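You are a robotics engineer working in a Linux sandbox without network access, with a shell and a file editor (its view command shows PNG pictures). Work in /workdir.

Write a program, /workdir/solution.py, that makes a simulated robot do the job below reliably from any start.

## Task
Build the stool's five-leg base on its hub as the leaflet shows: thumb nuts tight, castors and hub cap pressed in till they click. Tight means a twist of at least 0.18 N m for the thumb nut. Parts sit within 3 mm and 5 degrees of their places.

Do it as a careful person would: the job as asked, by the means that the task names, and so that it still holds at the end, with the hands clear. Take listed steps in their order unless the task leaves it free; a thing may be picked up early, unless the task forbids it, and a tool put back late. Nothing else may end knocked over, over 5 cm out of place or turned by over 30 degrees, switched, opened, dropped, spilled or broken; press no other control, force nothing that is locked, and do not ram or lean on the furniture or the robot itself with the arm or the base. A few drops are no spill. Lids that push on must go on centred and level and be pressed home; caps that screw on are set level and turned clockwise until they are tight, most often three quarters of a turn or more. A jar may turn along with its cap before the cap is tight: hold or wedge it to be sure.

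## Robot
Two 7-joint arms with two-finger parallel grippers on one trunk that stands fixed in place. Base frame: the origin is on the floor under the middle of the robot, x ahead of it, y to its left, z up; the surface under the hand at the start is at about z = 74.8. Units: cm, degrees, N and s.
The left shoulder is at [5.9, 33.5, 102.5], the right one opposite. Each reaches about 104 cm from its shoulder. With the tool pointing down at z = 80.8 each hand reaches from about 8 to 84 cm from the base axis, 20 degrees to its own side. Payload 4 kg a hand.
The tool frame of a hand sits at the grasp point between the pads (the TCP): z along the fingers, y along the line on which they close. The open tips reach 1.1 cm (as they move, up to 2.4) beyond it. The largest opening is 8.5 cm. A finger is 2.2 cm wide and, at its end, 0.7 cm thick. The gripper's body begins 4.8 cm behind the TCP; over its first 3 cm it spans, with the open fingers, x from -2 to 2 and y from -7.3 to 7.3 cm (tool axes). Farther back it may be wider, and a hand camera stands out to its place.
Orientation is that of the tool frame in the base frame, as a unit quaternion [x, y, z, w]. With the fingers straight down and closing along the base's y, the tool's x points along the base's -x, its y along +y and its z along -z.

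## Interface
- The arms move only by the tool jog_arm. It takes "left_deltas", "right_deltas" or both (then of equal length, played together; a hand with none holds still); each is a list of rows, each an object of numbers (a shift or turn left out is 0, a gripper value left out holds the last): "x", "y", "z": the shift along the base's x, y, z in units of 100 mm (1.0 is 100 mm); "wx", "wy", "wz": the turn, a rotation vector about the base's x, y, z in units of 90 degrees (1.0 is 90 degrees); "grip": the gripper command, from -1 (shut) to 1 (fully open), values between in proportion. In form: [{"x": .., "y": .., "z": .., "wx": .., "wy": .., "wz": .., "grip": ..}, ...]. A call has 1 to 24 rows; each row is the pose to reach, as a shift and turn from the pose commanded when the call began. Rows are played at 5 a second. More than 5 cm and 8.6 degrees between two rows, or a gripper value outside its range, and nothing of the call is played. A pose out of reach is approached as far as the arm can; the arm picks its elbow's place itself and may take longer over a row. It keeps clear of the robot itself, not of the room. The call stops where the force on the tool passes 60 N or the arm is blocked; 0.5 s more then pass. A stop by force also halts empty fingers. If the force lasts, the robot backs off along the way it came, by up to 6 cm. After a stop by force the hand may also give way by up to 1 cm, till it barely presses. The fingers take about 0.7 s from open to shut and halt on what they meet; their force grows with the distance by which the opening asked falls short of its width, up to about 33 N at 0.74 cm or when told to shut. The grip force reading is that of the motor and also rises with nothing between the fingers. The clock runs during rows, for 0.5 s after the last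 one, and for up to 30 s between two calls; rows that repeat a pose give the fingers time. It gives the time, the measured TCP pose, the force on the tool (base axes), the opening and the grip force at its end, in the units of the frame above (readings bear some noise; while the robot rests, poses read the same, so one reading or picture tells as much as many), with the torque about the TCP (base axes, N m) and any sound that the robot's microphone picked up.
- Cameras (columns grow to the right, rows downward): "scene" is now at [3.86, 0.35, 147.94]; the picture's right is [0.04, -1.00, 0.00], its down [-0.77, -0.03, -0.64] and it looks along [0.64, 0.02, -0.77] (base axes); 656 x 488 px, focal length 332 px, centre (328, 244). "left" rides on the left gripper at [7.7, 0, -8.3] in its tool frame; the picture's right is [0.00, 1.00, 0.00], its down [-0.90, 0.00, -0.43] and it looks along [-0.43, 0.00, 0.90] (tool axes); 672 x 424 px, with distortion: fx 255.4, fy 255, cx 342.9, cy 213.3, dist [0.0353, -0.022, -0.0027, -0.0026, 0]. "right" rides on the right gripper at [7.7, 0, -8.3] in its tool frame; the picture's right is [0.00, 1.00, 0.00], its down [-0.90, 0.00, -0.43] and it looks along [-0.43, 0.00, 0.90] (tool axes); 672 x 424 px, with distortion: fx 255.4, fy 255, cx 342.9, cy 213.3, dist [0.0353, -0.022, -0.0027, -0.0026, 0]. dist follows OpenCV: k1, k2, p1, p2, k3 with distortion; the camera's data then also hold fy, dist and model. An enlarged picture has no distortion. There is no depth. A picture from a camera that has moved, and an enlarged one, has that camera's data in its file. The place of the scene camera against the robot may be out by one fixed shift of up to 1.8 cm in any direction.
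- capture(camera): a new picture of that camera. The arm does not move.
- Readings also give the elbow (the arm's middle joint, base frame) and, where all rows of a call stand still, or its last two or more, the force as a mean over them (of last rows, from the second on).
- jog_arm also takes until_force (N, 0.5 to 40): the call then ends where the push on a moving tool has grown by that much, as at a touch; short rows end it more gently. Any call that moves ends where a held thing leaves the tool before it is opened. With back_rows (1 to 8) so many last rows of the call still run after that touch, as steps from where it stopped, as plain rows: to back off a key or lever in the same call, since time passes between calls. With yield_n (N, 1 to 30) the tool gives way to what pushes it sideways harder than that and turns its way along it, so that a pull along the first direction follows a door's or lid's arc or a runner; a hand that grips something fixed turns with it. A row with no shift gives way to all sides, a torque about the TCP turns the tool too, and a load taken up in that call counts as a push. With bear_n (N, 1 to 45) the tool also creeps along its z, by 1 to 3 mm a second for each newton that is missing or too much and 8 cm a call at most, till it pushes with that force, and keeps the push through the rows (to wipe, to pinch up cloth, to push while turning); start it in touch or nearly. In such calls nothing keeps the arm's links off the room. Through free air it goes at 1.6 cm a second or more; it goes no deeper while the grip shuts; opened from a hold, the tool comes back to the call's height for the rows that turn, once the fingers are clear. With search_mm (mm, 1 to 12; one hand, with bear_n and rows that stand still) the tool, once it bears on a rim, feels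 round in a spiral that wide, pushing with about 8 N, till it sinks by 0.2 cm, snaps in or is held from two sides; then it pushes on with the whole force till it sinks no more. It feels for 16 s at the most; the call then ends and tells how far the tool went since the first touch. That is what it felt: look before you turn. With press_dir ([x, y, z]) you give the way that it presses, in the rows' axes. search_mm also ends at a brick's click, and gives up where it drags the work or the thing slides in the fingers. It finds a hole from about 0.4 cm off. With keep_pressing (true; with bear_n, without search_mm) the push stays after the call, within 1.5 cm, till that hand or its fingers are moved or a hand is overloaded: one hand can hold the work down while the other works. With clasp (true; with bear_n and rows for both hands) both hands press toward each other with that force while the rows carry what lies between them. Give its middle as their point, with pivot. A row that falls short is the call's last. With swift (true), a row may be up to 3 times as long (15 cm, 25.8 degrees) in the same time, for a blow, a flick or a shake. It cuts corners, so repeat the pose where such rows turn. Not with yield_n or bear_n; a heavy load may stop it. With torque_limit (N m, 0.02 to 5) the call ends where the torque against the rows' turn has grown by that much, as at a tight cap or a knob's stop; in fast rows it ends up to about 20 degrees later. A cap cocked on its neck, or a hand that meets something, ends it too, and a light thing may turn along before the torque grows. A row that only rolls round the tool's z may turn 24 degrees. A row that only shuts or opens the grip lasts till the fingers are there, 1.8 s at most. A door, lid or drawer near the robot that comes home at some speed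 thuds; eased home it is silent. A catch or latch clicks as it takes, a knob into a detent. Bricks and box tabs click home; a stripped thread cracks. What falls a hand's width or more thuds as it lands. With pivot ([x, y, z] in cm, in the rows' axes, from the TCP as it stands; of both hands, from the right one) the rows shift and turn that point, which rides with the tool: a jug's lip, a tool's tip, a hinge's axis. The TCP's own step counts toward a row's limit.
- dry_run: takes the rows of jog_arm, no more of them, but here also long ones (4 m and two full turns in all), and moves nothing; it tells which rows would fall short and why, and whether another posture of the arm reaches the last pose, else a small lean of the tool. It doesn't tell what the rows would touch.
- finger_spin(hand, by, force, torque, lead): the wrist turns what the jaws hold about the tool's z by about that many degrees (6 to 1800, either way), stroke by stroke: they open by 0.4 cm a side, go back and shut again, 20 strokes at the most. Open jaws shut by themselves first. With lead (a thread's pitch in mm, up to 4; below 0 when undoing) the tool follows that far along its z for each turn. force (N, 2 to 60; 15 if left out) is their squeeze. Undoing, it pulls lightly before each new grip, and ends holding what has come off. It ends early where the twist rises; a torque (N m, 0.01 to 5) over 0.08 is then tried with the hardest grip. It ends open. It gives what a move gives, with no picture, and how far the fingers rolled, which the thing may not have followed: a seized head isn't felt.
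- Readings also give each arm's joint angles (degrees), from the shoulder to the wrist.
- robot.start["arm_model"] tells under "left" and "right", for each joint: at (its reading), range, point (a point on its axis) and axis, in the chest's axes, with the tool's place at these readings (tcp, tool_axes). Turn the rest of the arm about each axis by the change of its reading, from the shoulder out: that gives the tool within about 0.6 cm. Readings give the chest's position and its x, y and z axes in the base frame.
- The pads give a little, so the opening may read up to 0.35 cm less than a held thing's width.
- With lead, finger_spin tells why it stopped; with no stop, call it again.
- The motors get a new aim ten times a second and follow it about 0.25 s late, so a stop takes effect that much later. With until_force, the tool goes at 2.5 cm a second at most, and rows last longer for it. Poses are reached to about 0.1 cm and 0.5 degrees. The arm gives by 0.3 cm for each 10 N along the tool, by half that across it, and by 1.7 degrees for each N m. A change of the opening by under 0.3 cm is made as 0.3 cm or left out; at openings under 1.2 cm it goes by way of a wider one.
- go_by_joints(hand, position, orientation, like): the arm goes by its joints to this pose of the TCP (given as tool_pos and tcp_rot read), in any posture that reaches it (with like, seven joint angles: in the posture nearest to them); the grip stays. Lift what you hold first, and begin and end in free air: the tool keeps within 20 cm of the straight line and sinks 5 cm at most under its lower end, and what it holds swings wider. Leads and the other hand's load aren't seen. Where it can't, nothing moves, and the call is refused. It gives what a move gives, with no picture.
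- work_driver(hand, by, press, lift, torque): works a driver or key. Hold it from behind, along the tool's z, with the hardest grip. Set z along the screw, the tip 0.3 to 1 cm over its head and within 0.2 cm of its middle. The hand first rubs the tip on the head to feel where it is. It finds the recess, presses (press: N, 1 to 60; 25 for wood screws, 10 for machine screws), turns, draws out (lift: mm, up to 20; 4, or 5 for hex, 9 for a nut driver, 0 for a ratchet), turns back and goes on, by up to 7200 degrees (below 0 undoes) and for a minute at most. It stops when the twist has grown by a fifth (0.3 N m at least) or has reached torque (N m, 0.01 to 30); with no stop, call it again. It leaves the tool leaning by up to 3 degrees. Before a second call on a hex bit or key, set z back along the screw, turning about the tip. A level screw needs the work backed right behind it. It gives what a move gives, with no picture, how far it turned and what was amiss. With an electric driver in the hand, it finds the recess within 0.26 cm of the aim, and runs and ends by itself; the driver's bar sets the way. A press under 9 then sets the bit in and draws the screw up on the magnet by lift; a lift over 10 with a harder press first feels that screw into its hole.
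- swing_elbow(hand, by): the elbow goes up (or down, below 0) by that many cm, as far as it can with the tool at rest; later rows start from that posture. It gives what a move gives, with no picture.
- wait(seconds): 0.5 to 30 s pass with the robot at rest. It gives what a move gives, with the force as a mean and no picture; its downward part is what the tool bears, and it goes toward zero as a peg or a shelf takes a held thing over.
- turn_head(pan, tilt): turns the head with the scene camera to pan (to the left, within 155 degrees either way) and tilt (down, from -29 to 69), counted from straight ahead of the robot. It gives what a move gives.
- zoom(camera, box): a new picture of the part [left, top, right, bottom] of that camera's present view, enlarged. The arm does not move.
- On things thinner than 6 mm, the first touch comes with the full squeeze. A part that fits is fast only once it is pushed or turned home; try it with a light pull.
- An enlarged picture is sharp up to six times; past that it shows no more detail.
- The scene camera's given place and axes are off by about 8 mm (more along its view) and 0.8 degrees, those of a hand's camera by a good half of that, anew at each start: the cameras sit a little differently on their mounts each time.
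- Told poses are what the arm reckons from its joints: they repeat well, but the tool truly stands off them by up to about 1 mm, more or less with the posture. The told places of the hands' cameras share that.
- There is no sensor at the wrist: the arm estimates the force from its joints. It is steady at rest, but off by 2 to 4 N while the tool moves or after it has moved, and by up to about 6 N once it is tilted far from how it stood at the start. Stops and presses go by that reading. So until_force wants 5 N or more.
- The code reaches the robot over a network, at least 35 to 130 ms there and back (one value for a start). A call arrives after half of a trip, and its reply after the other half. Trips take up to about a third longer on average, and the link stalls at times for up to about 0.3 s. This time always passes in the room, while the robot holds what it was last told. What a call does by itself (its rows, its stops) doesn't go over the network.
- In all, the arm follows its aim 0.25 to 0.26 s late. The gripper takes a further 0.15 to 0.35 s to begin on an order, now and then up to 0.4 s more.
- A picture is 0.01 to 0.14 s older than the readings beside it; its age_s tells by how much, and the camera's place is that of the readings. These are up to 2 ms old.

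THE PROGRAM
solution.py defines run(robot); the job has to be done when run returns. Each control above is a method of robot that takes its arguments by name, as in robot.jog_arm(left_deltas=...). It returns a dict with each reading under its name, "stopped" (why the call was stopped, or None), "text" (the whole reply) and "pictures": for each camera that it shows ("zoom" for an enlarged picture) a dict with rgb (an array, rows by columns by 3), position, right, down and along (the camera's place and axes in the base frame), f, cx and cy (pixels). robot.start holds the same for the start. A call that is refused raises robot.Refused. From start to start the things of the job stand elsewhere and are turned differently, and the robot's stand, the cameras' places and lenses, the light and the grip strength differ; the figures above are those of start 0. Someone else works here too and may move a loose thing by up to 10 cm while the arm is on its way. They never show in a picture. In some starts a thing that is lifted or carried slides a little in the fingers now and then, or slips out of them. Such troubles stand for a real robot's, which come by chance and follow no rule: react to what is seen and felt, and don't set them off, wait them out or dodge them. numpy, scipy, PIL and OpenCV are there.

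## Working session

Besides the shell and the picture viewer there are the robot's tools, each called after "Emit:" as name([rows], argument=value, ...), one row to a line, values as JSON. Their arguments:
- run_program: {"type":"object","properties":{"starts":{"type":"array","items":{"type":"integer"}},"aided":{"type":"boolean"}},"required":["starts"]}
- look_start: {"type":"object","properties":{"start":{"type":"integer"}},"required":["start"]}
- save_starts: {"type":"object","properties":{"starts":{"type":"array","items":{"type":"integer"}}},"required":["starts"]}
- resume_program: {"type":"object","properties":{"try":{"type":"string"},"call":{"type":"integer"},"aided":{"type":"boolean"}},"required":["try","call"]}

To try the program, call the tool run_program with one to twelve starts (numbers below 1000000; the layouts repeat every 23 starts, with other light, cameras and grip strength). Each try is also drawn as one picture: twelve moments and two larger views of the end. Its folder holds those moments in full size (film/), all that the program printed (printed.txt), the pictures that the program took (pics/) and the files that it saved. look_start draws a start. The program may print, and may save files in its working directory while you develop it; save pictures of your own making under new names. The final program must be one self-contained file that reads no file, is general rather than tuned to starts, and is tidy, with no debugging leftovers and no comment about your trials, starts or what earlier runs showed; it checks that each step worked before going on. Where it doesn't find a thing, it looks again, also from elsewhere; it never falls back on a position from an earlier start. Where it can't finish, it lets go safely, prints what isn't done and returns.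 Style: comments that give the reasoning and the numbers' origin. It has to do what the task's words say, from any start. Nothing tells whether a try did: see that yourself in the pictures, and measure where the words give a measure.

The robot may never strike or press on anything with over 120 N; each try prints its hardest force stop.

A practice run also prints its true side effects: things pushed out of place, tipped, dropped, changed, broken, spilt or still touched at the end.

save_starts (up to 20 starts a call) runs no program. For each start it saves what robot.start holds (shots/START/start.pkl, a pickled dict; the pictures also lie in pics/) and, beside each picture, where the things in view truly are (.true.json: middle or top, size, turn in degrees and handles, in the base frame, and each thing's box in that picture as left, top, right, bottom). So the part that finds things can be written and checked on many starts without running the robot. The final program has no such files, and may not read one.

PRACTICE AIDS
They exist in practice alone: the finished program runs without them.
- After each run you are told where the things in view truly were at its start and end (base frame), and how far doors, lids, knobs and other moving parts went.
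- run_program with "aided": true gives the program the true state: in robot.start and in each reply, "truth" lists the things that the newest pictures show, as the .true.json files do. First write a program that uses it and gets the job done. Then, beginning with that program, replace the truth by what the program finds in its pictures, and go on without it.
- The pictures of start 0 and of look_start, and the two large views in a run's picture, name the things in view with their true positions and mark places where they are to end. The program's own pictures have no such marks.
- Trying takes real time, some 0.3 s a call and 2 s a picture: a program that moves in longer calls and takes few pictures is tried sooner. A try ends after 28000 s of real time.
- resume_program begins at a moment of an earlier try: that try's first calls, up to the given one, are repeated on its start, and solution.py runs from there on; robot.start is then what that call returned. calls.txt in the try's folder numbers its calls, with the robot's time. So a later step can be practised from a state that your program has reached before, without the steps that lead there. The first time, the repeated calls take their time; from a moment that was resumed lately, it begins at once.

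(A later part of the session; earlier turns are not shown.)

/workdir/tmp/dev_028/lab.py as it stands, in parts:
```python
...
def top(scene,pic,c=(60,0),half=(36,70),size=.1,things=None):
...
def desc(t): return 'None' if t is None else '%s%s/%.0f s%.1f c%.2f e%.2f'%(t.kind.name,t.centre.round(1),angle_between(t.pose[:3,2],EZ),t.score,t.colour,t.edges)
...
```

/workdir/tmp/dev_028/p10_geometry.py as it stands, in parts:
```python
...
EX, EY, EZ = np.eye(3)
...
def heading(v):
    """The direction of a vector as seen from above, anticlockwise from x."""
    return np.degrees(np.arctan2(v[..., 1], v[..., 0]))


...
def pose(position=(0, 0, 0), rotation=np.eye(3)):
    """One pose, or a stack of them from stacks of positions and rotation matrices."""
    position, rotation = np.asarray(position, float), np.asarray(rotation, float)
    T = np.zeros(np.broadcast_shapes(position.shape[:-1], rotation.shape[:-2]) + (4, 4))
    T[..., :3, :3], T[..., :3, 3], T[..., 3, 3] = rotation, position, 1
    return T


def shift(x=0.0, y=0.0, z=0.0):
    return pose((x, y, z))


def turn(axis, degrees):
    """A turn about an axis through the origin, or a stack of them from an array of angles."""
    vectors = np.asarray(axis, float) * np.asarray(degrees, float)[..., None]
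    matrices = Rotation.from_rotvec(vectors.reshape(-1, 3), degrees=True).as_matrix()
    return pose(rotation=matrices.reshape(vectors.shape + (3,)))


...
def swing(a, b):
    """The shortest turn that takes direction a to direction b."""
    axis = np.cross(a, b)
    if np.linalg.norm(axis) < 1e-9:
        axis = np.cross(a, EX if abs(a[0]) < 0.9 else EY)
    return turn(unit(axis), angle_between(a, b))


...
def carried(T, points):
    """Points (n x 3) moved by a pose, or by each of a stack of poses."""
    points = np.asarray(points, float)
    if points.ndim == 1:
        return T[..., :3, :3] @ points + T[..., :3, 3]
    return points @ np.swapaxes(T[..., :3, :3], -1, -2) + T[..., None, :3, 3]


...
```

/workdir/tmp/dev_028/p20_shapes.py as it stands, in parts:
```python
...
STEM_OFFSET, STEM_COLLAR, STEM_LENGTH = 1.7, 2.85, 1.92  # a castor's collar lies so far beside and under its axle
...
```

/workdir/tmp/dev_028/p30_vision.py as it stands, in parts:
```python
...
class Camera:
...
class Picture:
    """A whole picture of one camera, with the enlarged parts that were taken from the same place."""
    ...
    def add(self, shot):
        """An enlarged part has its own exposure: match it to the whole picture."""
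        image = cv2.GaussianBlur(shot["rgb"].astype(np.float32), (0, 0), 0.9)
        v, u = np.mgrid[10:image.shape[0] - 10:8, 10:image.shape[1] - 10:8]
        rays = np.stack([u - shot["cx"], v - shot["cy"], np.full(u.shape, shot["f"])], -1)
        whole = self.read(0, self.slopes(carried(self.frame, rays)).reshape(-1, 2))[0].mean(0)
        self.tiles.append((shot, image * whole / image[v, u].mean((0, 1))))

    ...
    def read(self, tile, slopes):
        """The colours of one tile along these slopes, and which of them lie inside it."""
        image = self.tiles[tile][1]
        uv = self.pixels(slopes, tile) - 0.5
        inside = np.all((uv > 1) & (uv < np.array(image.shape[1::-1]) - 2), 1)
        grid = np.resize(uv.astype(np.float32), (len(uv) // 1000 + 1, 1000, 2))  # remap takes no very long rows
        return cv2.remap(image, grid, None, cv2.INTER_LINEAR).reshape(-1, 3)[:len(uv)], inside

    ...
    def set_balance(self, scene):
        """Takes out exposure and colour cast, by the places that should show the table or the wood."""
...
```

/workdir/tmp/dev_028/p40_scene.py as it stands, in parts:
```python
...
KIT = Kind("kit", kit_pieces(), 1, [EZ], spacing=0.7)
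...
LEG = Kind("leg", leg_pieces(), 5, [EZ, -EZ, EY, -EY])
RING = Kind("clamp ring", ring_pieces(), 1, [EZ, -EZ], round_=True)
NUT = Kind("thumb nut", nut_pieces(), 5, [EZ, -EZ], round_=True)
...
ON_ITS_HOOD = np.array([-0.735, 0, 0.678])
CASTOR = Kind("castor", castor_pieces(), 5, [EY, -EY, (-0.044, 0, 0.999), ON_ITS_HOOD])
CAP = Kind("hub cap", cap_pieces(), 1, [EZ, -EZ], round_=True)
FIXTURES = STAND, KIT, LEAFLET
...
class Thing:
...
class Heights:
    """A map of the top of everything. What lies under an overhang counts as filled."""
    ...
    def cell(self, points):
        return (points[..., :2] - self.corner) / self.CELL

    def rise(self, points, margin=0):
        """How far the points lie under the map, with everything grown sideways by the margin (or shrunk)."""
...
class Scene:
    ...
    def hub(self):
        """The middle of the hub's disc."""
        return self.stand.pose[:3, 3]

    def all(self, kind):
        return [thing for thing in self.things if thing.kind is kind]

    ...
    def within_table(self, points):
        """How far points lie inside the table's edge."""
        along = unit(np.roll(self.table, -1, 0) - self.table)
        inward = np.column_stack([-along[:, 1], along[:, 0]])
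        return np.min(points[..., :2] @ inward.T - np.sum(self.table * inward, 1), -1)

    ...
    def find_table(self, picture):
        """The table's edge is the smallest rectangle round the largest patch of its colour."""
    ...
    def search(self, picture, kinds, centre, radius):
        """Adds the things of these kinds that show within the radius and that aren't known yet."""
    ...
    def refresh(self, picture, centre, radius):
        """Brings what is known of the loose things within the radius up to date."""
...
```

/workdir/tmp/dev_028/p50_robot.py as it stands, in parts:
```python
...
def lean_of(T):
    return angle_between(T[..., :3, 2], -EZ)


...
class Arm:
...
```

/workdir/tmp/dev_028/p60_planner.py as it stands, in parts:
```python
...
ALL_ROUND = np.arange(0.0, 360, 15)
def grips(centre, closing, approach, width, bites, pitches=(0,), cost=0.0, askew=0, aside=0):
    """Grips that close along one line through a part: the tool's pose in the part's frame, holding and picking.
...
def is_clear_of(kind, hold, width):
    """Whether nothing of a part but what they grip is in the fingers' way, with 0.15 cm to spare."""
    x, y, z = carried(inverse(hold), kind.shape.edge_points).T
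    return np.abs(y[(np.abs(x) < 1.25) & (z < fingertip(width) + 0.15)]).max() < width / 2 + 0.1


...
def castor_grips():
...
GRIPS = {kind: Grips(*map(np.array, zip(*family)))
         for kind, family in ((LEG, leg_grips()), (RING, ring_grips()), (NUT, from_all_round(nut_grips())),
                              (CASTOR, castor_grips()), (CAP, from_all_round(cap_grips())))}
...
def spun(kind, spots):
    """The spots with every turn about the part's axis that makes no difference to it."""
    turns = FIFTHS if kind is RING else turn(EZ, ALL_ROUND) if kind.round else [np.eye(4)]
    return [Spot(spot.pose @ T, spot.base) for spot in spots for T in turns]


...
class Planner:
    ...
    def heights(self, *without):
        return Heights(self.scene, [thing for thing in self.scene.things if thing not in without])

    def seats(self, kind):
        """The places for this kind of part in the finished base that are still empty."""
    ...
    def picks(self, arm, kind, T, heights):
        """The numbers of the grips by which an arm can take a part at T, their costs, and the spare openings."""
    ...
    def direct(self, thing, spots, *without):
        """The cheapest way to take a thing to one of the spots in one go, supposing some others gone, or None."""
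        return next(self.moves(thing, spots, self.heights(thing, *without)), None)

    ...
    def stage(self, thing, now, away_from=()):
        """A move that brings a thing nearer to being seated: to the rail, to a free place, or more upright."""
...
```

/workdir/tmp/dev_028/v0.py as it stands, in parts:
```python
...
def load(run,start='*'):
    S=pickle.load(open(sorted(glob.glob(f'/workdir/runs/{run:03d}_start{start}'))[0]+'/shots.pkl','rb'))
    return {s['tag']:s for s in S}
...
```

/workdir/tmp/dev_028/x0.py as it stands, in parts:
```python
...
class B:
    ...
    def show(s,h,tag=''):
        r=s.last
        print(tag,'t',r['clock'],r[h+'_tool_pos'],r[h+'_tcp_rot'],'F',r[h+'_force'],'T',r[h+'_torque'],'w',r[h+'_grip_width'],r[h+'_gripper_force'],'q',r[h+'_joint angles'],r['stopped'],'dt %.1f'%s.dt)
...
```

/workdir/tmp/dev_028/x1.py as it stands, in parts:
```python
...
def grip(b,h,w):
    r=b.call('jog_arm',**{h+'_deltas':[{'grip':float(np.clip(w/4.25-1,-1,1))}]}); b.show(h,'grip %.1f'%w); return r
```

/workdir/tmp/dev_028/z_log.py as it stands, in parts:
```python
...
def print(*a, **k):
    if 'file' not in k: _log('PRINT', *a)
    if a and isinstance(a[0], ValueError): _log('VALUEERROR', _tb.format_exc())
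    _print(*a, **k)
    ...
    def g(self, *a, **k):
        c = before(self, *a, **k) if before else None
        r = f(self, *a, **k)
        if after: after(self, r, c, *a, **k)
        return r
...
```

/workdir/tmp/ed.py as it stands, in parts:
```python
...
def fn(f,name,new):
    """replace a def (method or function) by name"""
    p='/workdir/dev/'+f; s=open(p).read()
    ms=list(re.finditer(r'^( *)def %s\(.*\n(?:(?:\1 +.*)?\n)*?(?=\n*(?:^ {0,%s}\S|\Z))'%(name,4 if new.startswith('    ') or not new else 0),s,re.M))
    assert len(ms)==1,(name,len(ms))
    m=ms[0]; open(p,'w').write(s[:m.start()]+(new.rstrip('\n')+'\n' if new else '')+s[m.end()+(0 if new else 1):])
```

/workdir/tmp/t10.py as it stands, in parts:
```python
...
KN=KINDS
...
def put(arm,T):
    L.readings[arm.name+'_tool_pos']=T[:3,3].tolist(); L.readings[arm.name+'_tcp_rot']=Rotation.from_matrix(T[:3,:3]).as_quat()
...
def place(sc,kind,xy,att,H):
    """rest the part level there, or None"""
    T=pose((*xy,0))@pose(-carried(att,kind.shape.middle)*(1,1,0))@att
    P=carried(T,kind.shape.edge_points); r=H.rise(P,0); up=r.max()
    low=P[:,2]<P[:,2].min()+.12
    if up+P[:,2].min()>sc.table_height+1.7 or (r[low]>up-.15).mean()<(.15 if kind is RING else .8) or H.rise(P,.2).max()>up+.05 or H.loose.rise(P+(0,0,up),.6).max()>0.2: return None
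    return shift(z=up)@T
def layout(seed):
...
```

```bash
cd /workdir; ls runs/030_start219/pics | grep png | tail -60 | tr '\n' ' '; tail -50 runs/030_start219/calls.txt | cut -c1-160; cat runs/030_start219/pics/655_zoom.json; ls runs/031_start219 | head
```

```text
596_zoom.png 597_zoom.png 598_zoom.png 599_zoom.png 600_scene.png 601_zoom.png 602_zoom.png 603_zoom.png 604_zoom.png 605_zoom.png 606_zoom.png 607_scene.png 608_zoom.png 609_zoom.png 610_zoom.png 611_zoom.png 612_zoom.png 613_zoom.png 614_scene.png 615_zoom.png 616_zoom.png 617_zoom.png 618_zoom.png 619_zoom.png 620_zoom.png 621_scene.png 622_zoom.png 623_zoom.png 624_zoom.png 625_zoom.png 626_zoom.png 627_zoom.png 628_scene.png 629_zoom.png 630_zoom.png 631_zoom.png 632_zoom.png 633_zoom.png 634_zoom.png 635_scene.png 636_zoom.png 637_zoom.png 638_zoom.png 639_zoom.png 640_zoom.png 641_zoom.png 642_scene.png 643_zoom.png 644_zoom.png 645_zoom.png 646_zoom.png 647_zoom.png 648_zoom.png 649_scene.png 650_zoom.png 651_zoom.png 652_zoom.png 653_zoom.png 654_zoom.png 655_zoom.png 557 1001.6 s zoom
558 1005.0 s capture
559 1005.1 s zoom
560 1005.2 s zoom
561 1005.4 s zoom
562 1005.5 s zoom
563 1005.6 s zoom
564 1005.7 s zoom
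565 1009.0 s capture
566 1009.2 s zoom
567 1009.3 s zoom
568 1009.4 s zoom
569 1009.6 s zoom
570 1009.7 s zoom
571 1009.8 s zoom
572 1013.2 s capture
573 1013.4 s zoom
574 1013.5 s zoom
575 1013.6 s zoom
576 1013.7 s zoom
577 1013.9 s zoom
578 1014.0 s zoom
579 1017.5 s capture
580 1017.7 s zoom
581 1017.8 s zoom
582 1017.9 s zoom
583 1018.0 s zoom
584 1018.2 s zoom
585 1018.3 s zoom
586 1022.0 s capture
587 1022.1 s zoom
588 1022.3 s zoom
589 1022.4 s zoom
590 1022.6 s zoom
591 1022.7 s zoom
592 1022.8 s zoom
593 1026.1 s capture
594 1026.3 s zoom
595 1026.4 s zoom
596 1026.6 s zoom
597 1026.7 s zoom
598 1026.9 s zoom
599 1027.0 s zoom
600 1030.3 s capture
601 1030.5 s zoom
602 1030.6 s zoom
603 1030.8 s zoom
604 1030.9 s zoom
605 1031.0 s zoom
606 1031.2 s zoom
{"position": [3.92, -0.06, 148.01], "right": [-0.0073, -1.0, 0.0], "down": [-0.7665, 0.0056, -0.6422], "along": [0.6422, -0.0047, -0.7665], "f": 1125.1, "cx": -412.7, "cy": -11.8, "age_s": 0.022}calls.log
calls.txt
film
film.png
log.txt
look0014.pkl
look0018.pkl
look0021.pkl
look0025.pkl
look0028.pkl
```

```bash
cd /workdir; cat dev/p30_vision.py | sed -n 1,233p
```

```text
# ----------------------------------------------------------------------------------------------
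# Pictures. They are always read at points in space, so that lenses and zooms don't matter elsewhere.
# ----------------------------------------------------------------------------------------------

# Every picture is scaled so that the table and the wood have these colours.
STANDARD = {TABLE: (94, 114, 100), WOOD: (136, 119, 90)}
# The colours of the paints, measured in pictures scaled that way, as means and spreads of three logarithms:
# brightness, red over green, and blue over green.
# Steel has a second colour for where it mirrors the wall, and black for holes in the wood.
COLOURS = [(BLACK, (3.1, 0, 0), (0.4, 0.1, 0.1)), (BLACK, (3.8, 0.13, -0.27), (0.25, 0.1, 0.15)),
           (DARK, (3.85, -0.01, -0.03), (0.4, 0.07, 0.07)), (GREY, (4.6, -0.01, 0), (0.3, 0.035, 0.05)),
           (STEEL, (4.9, -0.01, -0.01), (0.35, 0.035, 0.05)), (STEEL, (4.8, 0.04, -0.1), (0.25, 0.03, 0.05)),
           (RED, (4.3, 0.85, -0.1), (0.35, 0.22, 0.12)), (BRASS, (4.1, 0.28, -0.7), (0.5, 0.15, 0.27)),
           (BLUE, (4.4, -0.4, 0.42), (0.35, 0.12, 0.12)), (WOOD, (4.72, 0.115, -0.25), (0.3, 0.035, 0.055)),
           (TABLE, (4.6, -0.165, -0.115), (0.3, 0.04, 0.035)), (PAPER, (5.1, 0.01, -0.03), (0.2, 0.03, 0.04))]
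LEVELS = 64  # per channel in the table of colours; their steps grow with the brightness, up to 400


def colour_features(rgb):
    logs = np.log(rgb + 10)  # the 10 keeps the grain of dark places from counting as colour
    return np.stack([logs.mean(-1), logs[..., 0] - logs[..., 1], logs[..., 2] - logs[..., 1]], -1)


@functools.lru_cache(None)
def paint_table():
    """For every colour, the logarithm of how well each paint explains it: 0 at best, and -3 at worst."""
    levels = ((np.arange(LEVELS, dtype=np.float32) + 0.5) / LEVELS) ** 2 * 400
    features = colour_features(np.stack(np.meshgrid(levels, levels, levels, indexing="ij"), -1).reshape(-1, 3))
    density = np.zeros((len(features), ROOM + 1), np.float32)
    for paint, mean, spread in COLOURS:
        # Long tails, since shadows and reflections throw colours far off.
        density[:, paint] += (1 + np.sum(((features - mean) / spread) ** 2, 1) / 6) ** -4.5 / np.prod(spread)
    table = np.log(0.05 + 0.95 * density / density.max(1, keepdims=True))
    table[:, GRIPPER:] = 0
    return table


def likeness(colours):
    """The rows of the paint table for these colours."""
    level = np.minimum(np.sqrt(colours / 400) * LEVELS, LEVELS - 1).astype(np.int32)
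    return paint_table()[level @ np.array([LEVELS ** 2, LEVELS, 1], np.int32)]


class Camera:
    def __init__(self, name):
        self.name = name
        self.mount = np.eye(4)  # where the camera truly is, seen from its told place


class Picture:
    """A whole picture of one camera, with the enlarged parts that were taken from the same place."""

    numbers = itertools.count(1)

    def __init__(self, camera, shot, offset=(0, 0, 0), gripper=None):
        self.number = next(self.numbers)
        axes = Rotation.from_matrix(np.column_stack([shot["right"], shot["down"], shot["along"]])).as_matrix()
        self.camera, self.told, self.gripper = camera, pose(shot["position"] + np.array(offset), axes), gripper
        self.balance = np.ones(3, np.float32)
        self.tiles = [(shot, cv2.GaussianBlur(shot["rgb"].astype(np.float32), (0, 0), 0.7))]

    @property
    def frame(self):
        return self.told @ self.camera.mount

    @property
    def eye(self):
        return self.frame[:3, 3]

    def add(self, shot):
        """An enlarged part has its own exposure: match it to the whole picture."""
        image = cv2.GaussianBlur(shot["rgb"].astype(np.float32), (0, 0), 0.9)
        v, u = np.mgrid[10:image.shape[0] - 10:8, 10:image.shape[1] - 10:8]
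        rays = np.stack([u - shot["cx"], v - shot["cy"], np.full(u.shape, shot["f"])], -1)
        whole = self.read(0, self.slopes(carried(self.frame, rays)).reshape(-1, 2))[0].mean(0)
        self.tiles.append((shot, image * whole / image[v, u].mean((0, 1))))

    def sees_from_above(self, points):
        """Whether the lines of sight fall by 20 degrees or more. Flatter ones show things against the room."""
        return angle_between(self.eye - points, EZ) < 70

    def cropped(self):
        """Only the enlarged parts."""
        part = copy.copy(self)
        part.tiles = self.tiles[1:]
        return part

    def slopes(self, points):
        """The ways to these points, as x and y over z in the camera's frame."""
        frame = self.frame
        local = (points - frame[:3, 3]) @ frame[:3, :3]
        return np.clip(local[..., :2] / np.maximum(local[..., 2:], 1e-3), -3, 3)  # 3 is outside every picture

    def pixels(self, slopes, tile=0):
        shot = self.tiles[tile][0]
        x, y = slopes[..., 0], slopes[..., 1]
        if shot.get("dist") is not None:
            k1, k2, p1, p2, k3 = shot["dist"]
            r = np.minimum(x * x + y * y, 2.9)  # beyond the picture's corners the formula would fold back
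            radial = 1 + r * (k1 + r * (k2 + r * k3))
            x, y = (x * radial + 2 * p1 * x * y + p2 * (r + 2 * x * x),
                    y * radial + 2 * p2 * x * y + p1 * (r + 2 * y * y))
        return np.stack([shot["f"] * x + shot["cx"], shot.get("fy", shot["f"]) * y + shot["cy"]], -1)

    def read(self, tile, slopes):
        """The colours of one tile along these slopes, and which of them lie inside it."""
        image = self.tiles[tile][1]
        uv = self.pixels(slopes, tile) - 0.5
        inside = np.all((uv > 1) & (uv < np.array(image.shape[1::-1]) - 2), 1)
        grid = np.resize(uv.astype(np.float32), (len(uv) // 1000 + 1, 1000, 2))  # remap takes no very long rows
        return cv2.remap(image, grid, None, cv2.INTER_LINEAR).reshape(-1, 3)[:len(uv)], inside

    def colours(self, points):
        """The colours toward points of space, and the focal length that they were seen with (0: not seen)."""
        slopes = self.slopes(points).reshape(-1, 2)
        colours, focal = np.zeros((len(slopes), 3), np.float32), np.zeros(len(slopes))
        for tile in sorted(range(len(self.tiles)), key=lambda k: -self.tiles[k][0]["f"]):
            unread = np.flatnonzero(focal == 0)
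            if len(unread):
                values, inside = self.read(tile, slopes[unread])
                colours[unread[inside]], focal[unread[inside]] = values[inside], self.tiles[tile][0]["f"]
        return (colours * self.balance).reshape(points.shape), focal.reshape(points.shape[:-1])

    def set_balance(self, scene):
        """Takes out exposure and colour cast, by the places that should show the table or the wood."""
        x, y = np.meshgrid(np.linspace(-1.2, 1.2, 60), np.linspace(-0.8, 0.8, 40))
        points = carried(self.frame, np.column_stack([x.ravel(), y.ravel(), np.ones(x.size)]))
        colours, focal = self.colours(points)
        paint = np.where(focal > 0, scene.sight(self, points)[1], ROOM)
        table, wood = colours[paint == TABLE], colours[paint == WOOD]
        if len(table):
            # Unknown things may cover much of the table, but it is the greenest thing of any size.
            red = colour_features(table)[:, 1]
            table = table[np.abs(red - np.percentile(red, 20)) < 0.06]
        ratios = np.concatenate([STANDARD[TABLE] / (table + 1), STANDARD[WOOD] / (wood + 1)])
        if len(ratios) > 10:
            level = np.exp(np.log(ratios).mean(1, keepdims=True))
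            self.balance = (self.balance * np.median(level) * np.median(ratios / level, 0)).astype(np.float32)


# ----------------------------------------------------------------------------------------------
# Fitting a shape's edges to pictures
# ----------------------------------------------------------------------------------------------

Edges = collections.namedtuple("Edges", "points outward length pixel miss fitting")


def match_edges(scene, picture, thing, T, reach, count=300):
    """Looks for the edges of a thing, supposed at T, up to reach cm from where they should show.

    For points on the edges it gives the way outward, the length that they stand for, the size of a
    pixel there, how far outward the picture has the edge, and how well that fits the paints (0 to 1).
    """
    eye = picture.eye
    points, outward, length, inner, outer = thing.kind.shape.outline(carried(inverse(T), eye), count)
    points, outward = carried(T, points), outward @ T[:3, :3].T
    distance, focal = np.linalg.norm(points - eye, axis=1), picture.colours(points)[1]
    depth, behind = scene.sight(picture, points + 0.12 * outward, thing)
    outer = np.where(outer < 0, behind, outer)
    # Edges are of no use if they are hidden, or lie before the gripper or before their own paint.
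    keep = (focal > 0) & (depth > 1 - 0.4 / distance) & (outer != GRIPPER) & ((inner != outer) | (inner == STEEL))
    points, outward, inner, outer = points[keep], outward[keep], inner[keep], outer[keep]
    pixel = distance[keep] / focal[keep]
    # The picture is read along a line across each edge: ten steps each way, and three more for the filters.
    step = np.maximum(reach / 10, 0.8 * pixel)[:, None]
    offsets = np.arange(-13, 14) * step
    line = points[:, None] + offsets[..., None] * outward[:, None]
    aside = (np.cross(unit(points - eye), outward) * step)[:, None]
    colours, focal = picture.colours(np.stack([line - aside, line + aside]))
    colours, rows = colours.mean(0), np.arange(len(points))
    # An edge is a peak of the change of colour; it counts the more, the better the paints on its sides fit.
    change = np.linalg.norm(colours[:, 4:-2] - colours[:, 2:-4], axis=2) / (colours.mean((1, 2))[:, None] + 25)
    like = likeness(colours)
    side = ndimage.uniform_filter1d(like[rows, :, inner] - like[rows, :, outer], 3, axis=1)
    fitting = np.where((inner == STEEL)[:, None], 0.6, 0.08) + np.clip(side[:, 1:-5] - side[:, 5:-1], 0, 1)
    fitting = np.minimum(fitting, 1) * np.minimum(change / 0.12, 1) * (focal > 0).all((0, 2))[:, None]
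    peak = change == ndimage.maximum_filter1d(change, 3, axis=1)
    peak[:, [0, -1]] = False
    near = np.exp(-0.5 * (offsets[:, 3:-3] / np.maximum(0.6 * reach, 2 * pixel)[:, None]) ** 2)
    k = np.argmax(peak * fitting * near * change ** 0.5, 1).clip(1, 19)
    # A parabola through the peak and its neighbours places the edge between the steps.
    a, b, c = change[rows, k - 1], change[rows, k], change[rows, k + 1]
    miss = offsets[rows, k + 3] + step[:, 0] * np.clip(0.5 * (a - c) / np.minimum(a - 2 * b + c, -1e-6), -1, 1)
    return Edges(points, outward, length[keep], pixel, miss, (peak * fitting)[rows, k])


def leeway(shifts, turns, shift_axes=np.eye(4), turn_axes=np.eye(4)):
    """How far a pose may be off, along and about the axes of some frames: one way of being off per column."""
    return block_diag(shift_axes[:3, :3] * shifts, turn_axes[:3, :3] * turns)


def fit(scene, pictures, thing, T, spread, reaches, mount_spread=leeway(0, 0), count=300):
    """The pose near T at which the thing's edges best lie on those in the pictures.

    The spreads are leeways: of the thing about its middle, and of the mount of the pictures' camera,
    which is corrected along with it. There is one round for each reach: the first is about as wide as
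    the pose may be off, and the last ones are narrow, so that nearby edges of other things drop out.
    """
    camera, spread, total = pictures[0].camera, block_diag(spread, mount_spread), np.zeros(12)
    for reach in reaches:
        centre = carried(T, thing.kind.shape.middle)
        matches = [match_edges(scene, picture, thing, T, reach, count) for picture in pictures]
        rows = np.vstack([np.hstack([m.outward, np.radians(np.cross(m.points - centre, m.outward)),
                                     -m.outward @ picture.frame[:3, :3],
                                     np.radians(np.cross(m.outward, m.points - picture.eye) @ picture.frame[:3, :3])])
                          for picture, m in zip(pictures, matches)]) @ spread
        edges = Edges(*map(np.concatenate, zip(*matches)))
        scale, weight = np.maximum(reach / 4, 0.7 * edges.pixel), edges.fitting * edges.length ** 0.5
        # The errors of neighbouring points are alike, so a picture counts as only 25 of them.
        weight *= 25 * len(pictures) / (weight.sum() + 5) / scale ** 2
        step = np.zeros(12)
        # Least squares, repeated with less and less weight on edges that disagree with the rest.
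        for widen in (3, 2, 1, 1):
            trusted = rows.T * weight / (1 + ((edges.miss - rows @ step) / (widen * scale)) ** 2) ** 2
            step = np.linalg.solve(trusted @ rows + np.eye(12), trusted @ edges.miss - total)
        total += step
        T = pose(centre) @ nudge((spread @ step)[:6]) @ pose(-centre) @ T
        camera.mount = camera.mount @ nudge((spread @ step)[6:])
    return T


def edge_evidence(scene, picture, thing, T):
    """The length of the thing's edges that the picture shows where they should be, and of all in view."""
    edges = match_edges(scene, picture, thing, T, 0.15, 400)
    # The meshes are good to about 0.04 cm, and an edge is found to about 0.7 pixels.
    close = np.exp(-0.5 * (edges.miss / (0.04 + 0.7 * edges.pixel)) ** 2)
    return np.sum(edges.length * edges.fitting * close), edges.length.sum() + 0.5


def edge_share(scene, picture, thing, T):
    return np.divide(*edge_evidence(scene, picture, thing, T))
```

```bash
cd /workdir; cat > tmp/r219.py <<'EOF'
exec(open('/workdir/tmp/t10.py').read().split("if __name__")[0])
D='/workdir/runs/030_start219/pics/'
def shot(name):
    d=json.load(open(D+name+'.json')); d['rgb']=cv2.imread(D+name+'.png')[...,::-1].copy(); return d
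if __name__=='__main__':
    pic=Picture(Camera('scene'),shot('649_scene'))
    for k in range(650,656): pic.add(shot(f'{k}_zoom'))
    sc=Scene(0); sc.table_height=74.
    pic.set_balance(sc); sc.find_table(pic); pic.set_balance(sc)
    sc.search(pic,FIXTURES,sc.middle,70); pic.set_balance(sc)
    for t in sc.things: print(desc(t),t.pose[:3,3],heading(t.pose[:3,0]))
    sc.refresh(pic,sc.middle,65)
    for t in sc.things: print(desc(t),t.pose[:3,3],t.pose[2,:3])
    pickle.dump(([(t.kind.name,t.pose,t.fixed) for t in sc.things],sc.table),open('/workdir/tmp/stuck219.pkl','wb'))
    show([top(sc,pic,half=(30,55))],1,width=1300)
EOF
python tmp/r219.py; ls runs/030_start219/pics | grep -E 'left.png|right.png' | tail -8
```

```text
kit[ 53.1 -41.2  75.6]/0 s1611.3 c2.30 e0.34 [ 53.14 -32.87  74.  ] -0.5296392241609843
hub[53.4 -7.3 77.8]/0 s1763.4 c2.10 e0.26 [51.89 -7.23 77.6 ] -1.939334626555459
leaflet[88.9 -2.7 87.3]/0 s1707.0 c0.83 e0.50 [79.95 -3.01 74.  ] 2.0104076857063715
kit[ 53.1 -41.2  75.6]/0 s1611.3 c2.30 e0.34 [ 53.14 -32.87  74.  ] [-0. -0.  1.]
hub[53.4 -7.3 77.8]/0 s1763.4 c2.10 e0.26 [51.89 -7.23 77.6 ] [-0.  0.  1.]
leaflet[88.9 -2.7 87.3]/0 s1707.0 c0.83 e0.50 [79.95 -3.01 74.  ] [ 0. -0.  1.]
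hub cap[ 79.  -33.6  76.3]/82 s48.1 c2.38 e0.70 [ 78.14 -33.28  76.19] [-0.99 -0.08  0.14]
thumb nut[ 60. -45.  76.]/0 s35.8 c2.99 e0.90 [ 59.98 -44.99  74.8 ] [-0.  0.  1.]
thumb nut[ 77.4 -45.1  75.2]/0 s35.7 c2.93 e0.91 [ 77.39 -45.1   74.  ] [ 0. -0.  1.]
thumb nut[ 68.3 -22.   75.2]/0 s35.3 c2.93 e0.92 [ 68.32 -21.95  74.  ] [-0.  0.  1.]
thumb nut[49.5 14.6 75.2]/0 s33.7 c2.96 e0.89 [49.51 14.59 74.  ] [-0.  0.  1.]
thumb nut[41.9 11.8 75.2]/0 s32.7 c2.97 e0.89 [41.9  11.78 74.  ] [0. 0. 1.]
clamp ring[ 41.8 -41.2  78.6]/0 s356.1 c2.58 e0.58 [ 41.76 -41.23  77.96] [ 0. -0.  1.]
castor[ 68.8 -31.6  80.1]/56 s97.2 c2.26 e0.67 [ 69.24 -30.68  80.95] [ 0.83 -0.02  0.56]
leg[ 54.5 -18.2  80.5]/0 s254.8 c2.36 e0.85 [ 52.59 -12.27  79.31] [ 0. -0.  1.]
leg[55.   3.7 79.8]/0 s261.4 c2.31 e0.84 [53.   -2.25 78.61] [-0.  0.  1.]
castor[ 68.  -58.   76.2]/90 s116.8 c2.56 e0.71 [ 66.59 -58.14  76.16] [ 0.  1. -0.]
castor[ 51.6 -31.9  79.4]/8 s103.0 c2.52 e0.80 [ 51.31 -31.8   80.71] [-0.13 -0.01  0.99]
castor[67.4 19.7 76.2]/90 s124.2 c2.51 e0.81 [67.51 18.33 76.16] [-0.  1. -0.]
leg[ 41.7 -14.   80.3]/0 s265.1 c2.19 e0.91 [ 46.81 -10.33  79.11] [0. 0. 1.]
castor[ 61.6 -11.   77.6]/91 s96.6 c2.37 e0.74 [61.64 -9.64 77.71] [ 0.99  0.13 -0.01]
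leg[42.  -0.4 79.9]/0 s237.7 c2.18 e0.84 [47.03 -4.05 78.66] [0. 0. 1.]
leg[71.2 31.9 75.2]/0 s157.4 c2.24 e0.75 [77.51 32.31 74.01] [-0.  0.  1.]
539_left.png
547_left.png
550_left.png
553_left.png
559_left.png
564_right.png
568_right.png
573_right.png
```

View /workdir/tmp/a.png

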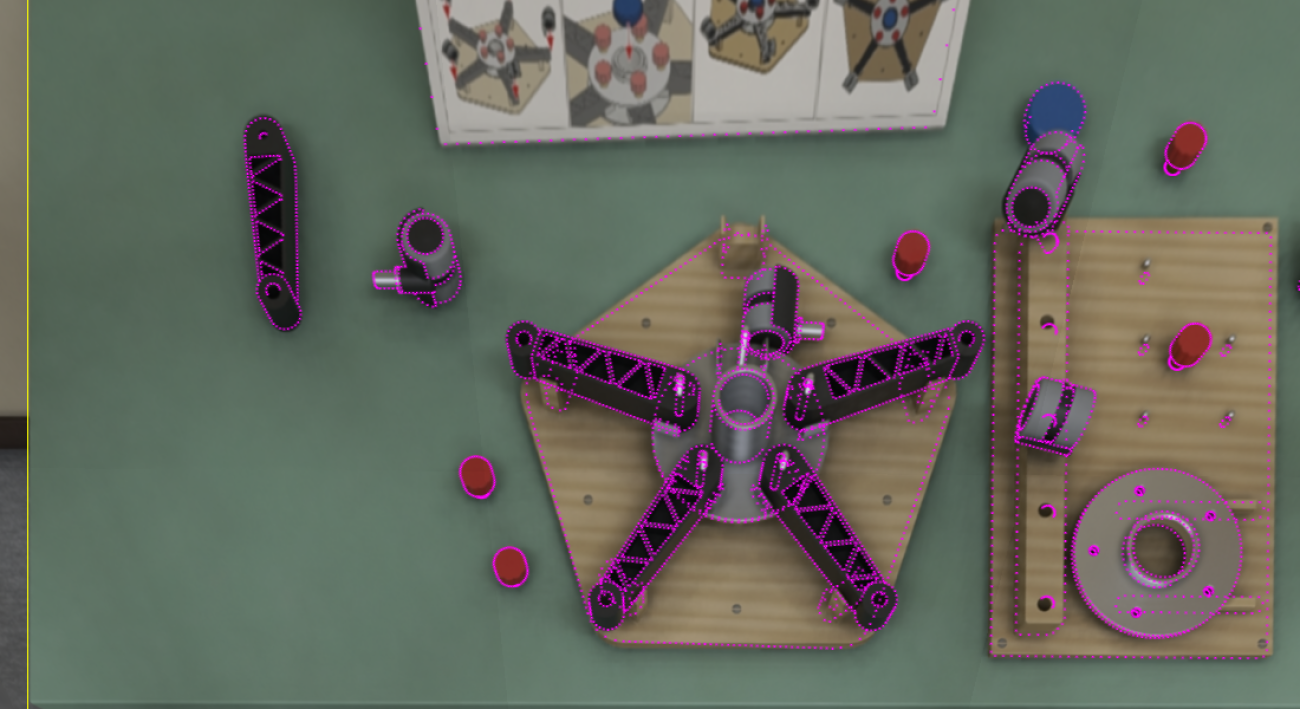

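```bash
cd /workdir; cat > tmp/t30.py <<'EOF'
# parts at rest against things: how often has the planner no move?   t30.py kind first last
exec(open('/workdir/tmp/t10.py').read().split("if __name__")[0])
RESTS={LEG:[EZ,-EZ,EY,-EY],RING:[EZ],NUT:[EZ,-EZ,(0.906,0,0.423),EX],CASTOR:[EY,-EY,ON_ITS_HOOD,ON_ITS_HOOD,EX,(0.79,0,-0.613),(-0.83,0,-0.558)],CAP:[EZ,-EZ]}
def scene_at(seed,kind):
    sc,rng=layout(seed); arms=[Arm(L,'left',sc.bearing),Arm(L,'right',sc.bearing)]
    for a in arms: put(a,a.parking)
    P=Planner(sc,arms)
    # only the fixtures, what is seated so far, and the one loose part
    sc.things[:]=[t for t in sc.things if t.fixed]
    n=rng.integers(0,17)
    if kind is LEG: n=min(n,4)
    if kind is NUT: n=min(n,10)
    if kind is CASTOR: n=min(n,15)
    for k in [LEG]*5+[RING]+[NUT]*5+[CASTOR]*5:
        if n==0: break
        n-=1; S=P.seats(k); t=Thing(k,S[rng.integers(len(S))].pose); t.fixed=True; sc.things.append(t)
    return sc,P,rng
def touching(sc,kind,rng):
    H=Heights(sc,sc.things)
    def level(xy,att):
        T=pose((*xy,0))@pose(-carried(att,kind.shape.middle)*(1,1,0))@att
        Pp=carried(T,kind.shape.edge_points); r=H.rise(Pp,0); up=r.max(); low=Pp[:,2]<Pp[:,2].min()+.12
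        if up+Pp[:,2].min()>sc.table_height+1.7 or (r[low]>up-.15).mean()<.8: return None
        return shift(z=up)@T
    while True:
        rest=RESTS[kind]; att=turn(EZ,rng.uniform(0,360))@swing(np.array(rest[rng.integers(len(rest))],float),EZ)
        xy=sc.hub[:2]+rng.uniform(-1,1,2)*(20,20) if rng.random()<.7 else sc.all(KIT)[0].pose[:2,3]+rng.uniform(-1,1,2)*(18,8)
        T=level(xy,att)
        if T is None or sc.within_table(xy)<3: continue
        way=turn(EZ,rng.uniform(0,360))[:2,0]*.1
        for k in range(80):
            U=level(xy+way,att)
            if U is None or abs(U[2,3]-T[2,3])>.1: return T
            xy=xy+way; T=U
def case(seed,kind):
    sc,P,rng=scene_at(seed,kind); t=Thing(kind,touching(sc,kind,rng)); sc.things.append(t); return sc,P,t
def solve(P,t):
    return P.direct(t,spun(t.kind,P.seats(t.kind))) or P.stage(t,False)
def one(a):
    seed,name=a; sc,P,t=case(seed,KN[name]); t0=time.time(); m=solve(P,t)
    return seed,(None if m is None else (m.cost,m.width,m.spare,lean_of(m.pick))),t.centre-sc.hub,t.pose[2,:3],sum(x.fixed for x in sc.things)-3,time.time()-t0
if __name__=='__main__' and len(sys.argv)>3:
    from multiprocessing import Pool
    R=Pool(2).map(one,[(s,sys.argv[1]) for s in range(int(sys.argv[2]),int(sys.argv[3]))],1)
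    for s,m,c,u,n,t in R:
        if m is None: print('STUCK',s,c.round(1),u.round(2),'seated',n,'%.1fs'%t)
    ok=[r[1] for r in R if r[1]]
    print(len(R)-len(ok),'of',len(R),'stuck; cost pct',np.percentile([m[0] for m in ok],[50,75,90,100]).round(1),'spare',collections.Counter(m[2] for m in ok),'width',collections.Counter(round(m[1],1) for m in ok),'t %.1f'%np.mean([r[-1] for r in R]))
EOF
time python tmp/t30.py castor 0 200
```

```text
multiprocessing.pool.RemoteTraceback: 
"""
Traceback (most recent call last):
  File "/workdir/tmp/t30.py", line 40, in one
    seed,name=a; sc,P,t=case(seed,KN[name]); t0=time.time(); m=solve(P,t)
                        ~~~~^^^^^^^^^^^^^^^
  File "/workdir/tmp/t30.py", line 36, in case
    sc,P,rng=scene_at(seed,kind); t=Thing(kind,touching(sc,kind,rng)); sc.things.append(t); return sc,P,t
             ~~~~~~~~^^^^^^^^^^^
  File "/workdir/tmp/t30.py", line 5, in scene_at
    sc,rng=layout(seed); arms=[Arm(L,'left',sc.bearing),Arm(L,'right',sc.bearing)]
           ~~~~~~^^^^^^
  File "<string>", line 34, in layout
  File "<string>", line 19, in place
AttributeError: 'Heights' object has no attribute 'loose'
"""

The above exception was the direct cause of the following exception:

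Traceback (most recent call last):
  File "/workdir/tmp/t30.py", line 44, in <module>
    R=Pool(2).map(one,[(s,sys.argv[1]) for s in range(int(sys.argv[2]),int(sys.argv[3]))],1)
AttributeError: 'Heights' object has no attribute 'loose'

real	0m2.305s
user	0m1.791s
sys	0m0.643s
```

```bash
cd /workdir; sed -i 's/H.loose.rise/H.unsteady.rise/' tmp/t10.py; time python tmp/t30.py castor 0 200
```

```text
STUCK 9 [ 7.5 10.  -0.9] [-0.74  0.    0.68] seated 11 0.6s
STUCK 38 [-17.8  -7.2  -0.8] [ 0.79  0.   -0.61] seated 15 0.8s
STUCK 45 [ 8.2 -7.7  0. ] [1. 0. 0.] seated 13 0.7s
STUCK 49 [-0.9 10.7  0.4] [ 0.79  0.   -0.61] seated 12 1.0s
STUCK 56 [ 9.  14.1  0.5] [-0.83  0.   -0.56] seated 15 0.8s
STUCK 66 [ 8.7  3.9 -0.9] [-0.74  0.    0.68] seated 3 0.6s
STUCK 67 [-3.4 -9.3 -0.9] [-0.74  0.    0.68] seated 11 0.5s
STUCK 76 [-10.9  -2.4  -0.2] [0. 1. 0.] seated 11 2.1s
STUCK 92 [-18.1 -12.6  -2.1] [-0.74  0.    0.68] seated 11 0.7s
STUCK 97 [ 9.6 18.2 -2.1] [-0.74  0.    0.68] seated 7 0.5s
STUCK 101 [ 11.9 -28.5  -0. ] [ 0.79  0.   -0.61] seated 5 0.5s
STUCK 117 [ 8.6 12.7  0. ] [1. 0. 0.] seated 11 0.5s
STUCK 122 [22.5  5.6 -1.2] [1. 0. 0.] seated 3 0.5s
STUCK 129 [ 9.3 11.7 -0.9] [-0.74  0.    0.68] seated 15 0.6s
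STUCK 138 [ -7.5 -11.6  -0.9] [-0.74  0.    0.68] seated 10 0.8s
STUCK 141 [ 9.8  5.1 -0.9] [-0.74  0.    0.68] seated 3 0.6s
STUCK 146 [ 8.4 10.4 -0.9] [-0.74  0.    0.68] seated 15 0.5s
STUCK 148 [-13.2 -15.9  -1.2] [1. 0. 0.] seated 14 0.6s
STUCK 150 [  1.  -11.9   0. ] [1. 0. 0.] seated 3 0.6s
STUCK 155 [-9.7  1.   0.4] [ 0.79  0.   -0.61] seated 1 0.6s
STUCK 165 [ 7.5 -8.1 -0.2] [ 0. -1.  0.] seated 11 2.2s
STUCK 166 [12.6 -5.1 -0.9] [-0.74  0.    0.68] seated 7 0.6s
STUCK 178 [21.6  8.9 -0.8] [ 0.79  0.   -0.61] seated 15 0.6s
STUCK 183 [ 14.5 -19.3  -0.7] [-0.83  0.   -0.56] seated 15 0.7s
STUCK 189 [19.6  5.2 -2.1] [-0.74  0.    0.68] seated 14 0.6s
25 of 200 stuck; cost pct [ 9.4 12.6 15.  23.4] spare Counter({np.float64(2.0): 120, np.float64(0.8): 24, np.float64(1.3): 22, np.float64(0.6): 9}) width Counter({np.float64(4.4): 75, np.float64(4.3): 66, np.float64(4.8): 22, np.float64(1.7): 9, np.float64(4.6): 3}) t 1.3
real	2m25.333s
user	4m10.169s
sys	0m7.313s
```

```bash
cd /workdir; cat > tmp/e1.py <<'EOF'
exec(open('/workdir/tmp/ed.py').read())
fn('p60_planner.py','castor_grips','''def castor_grips():
    # Across the wheels' faces: the grip for pressing it in.
    yield from grips((-0.3, 0, 0), EY, -EZ, 4.4, (1.2, 0.6), ALL_ROUND)
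    # From the neck to the end of the hood: pitched by 45 degrees, this stands a lying castor up.
    yield from grips((-0.12, 0, -0.45), EX, -EZ, 4.8, (1.3, 0.7), ALL_ROUND, 0.2)
    # From the hood to the tread, to get a lying castor out of a tight place.
    for side, angle in itertools.product((EY, -EY), ALL_ROUND[:12]):
        closing = turn(EY, -angle)[:3, 0]
        # The hood's radius is 2.3 cm and the tread's 2.0; each end of the hood is 6 degrees short of a half circle.
        far = max(2.0, round(2.3 * np.cos(np.radians(min(angle, 180 - angle) + 6)), 2))
        middle, width = (far - 2.3) / 2 * closing, 2.3 + far
        # With a pad on an end of the hood, the stem has a long lever to turn the castor in the fingers.
        cost = 1.0 if far == 2.0 else 2.0
        # The hand comes at a wheel's face, or at the treads if the axle is level. Near the stem only one wheel will do.
        options = [*grips(middle - 1.3 * side, closing, side, width, (1.6, 0.7, 0.35, 0), (0, 15, -15, 30, -30), cost)]
        for aside in (0, 1.1, -1.1, 2.1, -2.1):
            options += grips(middle + aside * EY, closing, np.cross(closing, side), width, (0.7, 0.35), (0, 20, -20),
                             cost + 1.5 + abs(aside))
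        yield from (grip for grip in options if is_clear_of(CASTOR, grip[0], width))
    # By the neck, with the stem between the pads, when only that sticks out of a tight place.
    for closing in turn(EZ, np.arange(0.0, 180, 22.5))[:, :3, 0]:
        options = grips((-STEM_OFFSET, 0, -3.2), closing, EZ, 1.66, (1.1, 0.7), np.arange(-90, 91, 22.5), 4)
        yield from (grip for grip in options if is_clear_of(CASTOR, grip[0], 1.66))
''')
EOF
python tmp/e1.py; python - <<'EOF'
exec(open('/workdir/dev/lab.py').read())
print({k.name:len(g.costs) for k,g in GRIPS.items()}, collections.Counter(GRIPS[CASTOR].widths.round(2)))
EOF
time python tmp/t30.py castor 0 200
```

```text
{'leg': 790, 'clamp ring': 90, 'thumb nut': 2352, 'castor': 1436, 'hub cap': 1824} Counter({np.float64(4.3): 952, np.float64(4.45): 174, np.float64(4.4): 96, np.float64(4.8): 96, np.float64(4.59): 88, np.float64(1.66): 30})
STUCK 45 [ 8.2 -7.7  0. ] [1. 0. 0.] seated 13 2.2s
STUCK 76 [-10.9  -2.4  -0.2] [0. 1. 0.] seated 11 2.3s
STUCK 165 [ 7.5 -8.1 -0.2] [ 0. -1.  0.] seated 11 2.4s
STUCK 183 [ 14.5 -19.3  -0.7] [-0.83  0.   -0.56] seated 15 1.1s
4 of 200 stuck; cost pct [ 8.6 12.  15.7 20.8] spare Counter({np.float64(2.0): 146, np.float64(1.3): 22, np.float64(0.8): 20, np.float64(0.6): 8}) width Counter({np.float64(4.3): 98, np.float64(4.4): 69, np.float64(4.8): 22, np.float64(1.7): 4, np.float64(4.6): 3}) t 2.2
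real	4m3.520s
user	7m20.993s
sys	0m5.686s
```

```bash
cd /workdir; time python tmp/t30.py "thumb nut" 0 120; time python tmp/t30.py "hub cap" 0 120; time python tmp/t30.py leg 0 100
```

```text
STUCK 1 [  4.2 -27.4  -1.5] [1. 0. 0.] seated 10 2.7s
STUCK 2 [ 15.1 -27.5  -1.6] [0.91 0.   0.42] seated 5 1.3s
STUCK 4 [  7.7 -19.2  -2.4] [0.91 0.   0.42] seated 10 1.9s
STUCK 28 [-6.7  8.3 -1.1] [1. 0. 0.] seated 10 1.6s
STUCK 30 [-17.2  10.9  -2.4] [0.91 0.   0.42] seated 10 3.2s
STUCK 31 [ 1.5 13.6 -1.1] [1. 0. 0.] seated 10 1.5s
STUCK 33 [ 5.4 -6.8 -1.2] [0.91 0.   0.42] seated 5 1.9s
STUCK 45 [ 6.1 -6.5 -1.2] [0.91 0.   0.42] seated 10 3.0s
STUCK 49 [  7.1 -12.4  -1.2] [ 0.  0. -1.] seated 10 4.7s
STUCK 50 [-14.1   5.8  -1.2] [0.91 0.   0.42] seated 3 3.5s
STUCK 55 [-9.3 -3.  -1.2] [0.91 0.   0.42] seated 10 2.9s
STUCK 58 [ -3.4 -27.7  -1.6] [0.91 0.   0.42] seated 9 1.8s
STUCK 60 [20.1  2.  -2.4] [ 0.  0. -1.] seated 10 2.7s
STUCK 66 [ 5.9 -8.2 -1.2] [ 0.  0. -1.] seated 3 3.3s
STUCK 68 [ 5.9 -8.6 -1.2] [0.91 0.   0.42] seated 5 1.2s
STUCK 74 [ 6.6  5.2 -1.1] [1. 0. 0.] seated 3 1.4s
STUCK 80 [ -8.9 -10.2  -1.2] [0.91 0.   0.42] seated 10 1.7s
STUCK 96 [-4.9 -7.4 -1.2] [ 0.  0. -1.] seated 10 3.7s
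STUCK 105 [-4.7  7.4 -1.1] [1. 0. 0.] seated 10 2.1s
STUCK 119 [-9.6  2.8 -1.2] [0.91 0.   0.42] seated 10 2.2s
20 of 120 stuck; cost pct [ 7.6 12.2 13.3 17.2] spare Counter({np.float64(2.0): 50, np.float64(0.8): 24, np.float64(1.3): 15, np.float64(0.6): 11}) width Counter({np.float64(2.6): 78, np.float64(1.4): 21, np.float64(2.4): 1}) t 2.8
STUCK 45 [ 6.7 -6.8 -1.5] [ 0.  0. -1.] seated 13 2.7s
STUCK 54 [21.7  5.4 -2.7] [ 0.  0. -1.] seated 13 1.9s
STUCK 66 [ 6.7 -7.6 -1.5] [-0.  0.  1.] seated 3 1.7s
STUCK 82 [ 12.3 -18.7  -2.7] [ 0.  0. -1.] seated 15 1.5s
4 of 120 stuck; cost pct [ 5.9 11.4 12.3 15.8] spare Counter({np.float64(2.0): 86, np.float64(0.8): 17, np.float64(1.3): 11, np.float64(0.6): 2}) width Counter({np.float64(4.7): 116}) t 2.7
STUCK 41 [14.4 10.9 -2.4] [ 0.  0. -1.] seated 4 0.8s
STUCK 53 [-14.5  -5.9  -0.8] [ 0. -1.  0.] seated 4 1.0s
STUCK 66 [-4.7 17.  -2.4] [ 0.  0. -1.] seated 3 0.9s
STUCK 68 [-12.7 -14.3  -2.4] [ 0.  0. -1.] seated 4 1.1s
STUCK 74 [ 22.1 -16.2  -2. ] [0. 1. 0.] seated 3 0.7s
STUCK 78 [ 10.  -27.5  -1.2] [ 0. -1.  0.] seated 4 0.8s
STUCK 79 [  7.8 -27.6  -1.2] [0. 1. 0.] seated 4 0.8s
7 of 100 stuck; cost pct [10.7 11.4 12.1 15. ] spare Counter({np.float64(2.0): 82, np.float64(1.3): 8, np.float64(0.8): 2, np.float64(0.6): 1}) width Counter({np.float64(2.4): 52, np.float64(3.0): 22, np.float64(3.2): 10, np.float64(2.5): 4, np.float64(2.9): 3, np.float64(2.7): 2}) t 0.9
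real	2m59.273s
user	4m54.142s
sys	0m5.352s

real	2m54.828s
user	5m5.910s
sys	0m14.202s

real	0m54.056s
user	1m35.821s
sys	0m3.659s
```

```bash
cd /workdir; cat > tmp/t31.py <<'EOF'
exec(open('/workdir/tmp/t30.py').read().split("if __name__=='__main__' and len(sys.argv)>3")[0])
kind=KN[sys.argv[1]]; ims=[]
for s in map(int,sys.argv[2:]):
    sc,P,t=case(s,kind); H=Heights(sc,sc.things); c=H.cell(t.centre).astype(int)
    im=H.top[c[1]-40:c[1]+40,c[0]-40:c[0]+40].T[::-1,::-1]
    im=cv2.applyColorMap(np.clip((im-73)*22,0,255).astype(np.uint8),cv2.COLORMAP_TURBO)[...,::-1]
    im=cv2.resize(im,None,fx=3,fy=3,interpolation=cv2.INTER_NEAREST).copy()
    n=[len(P.picks(a,kind,t.pose,P.heights(t))[0]) for a in P.arms]
    cv2.putText(im,'%d %s'%(s,n),(3,14),0,.5,(255,255,255)); ims.append(im)
show(ims,5,width=240)
EOF
python tmp/t31.py "thumb nut" 1 2 4 28 30 31 33 45 49 50 55 58 60 66 68 74 80 96 105 119
```

```text
(no output)
```

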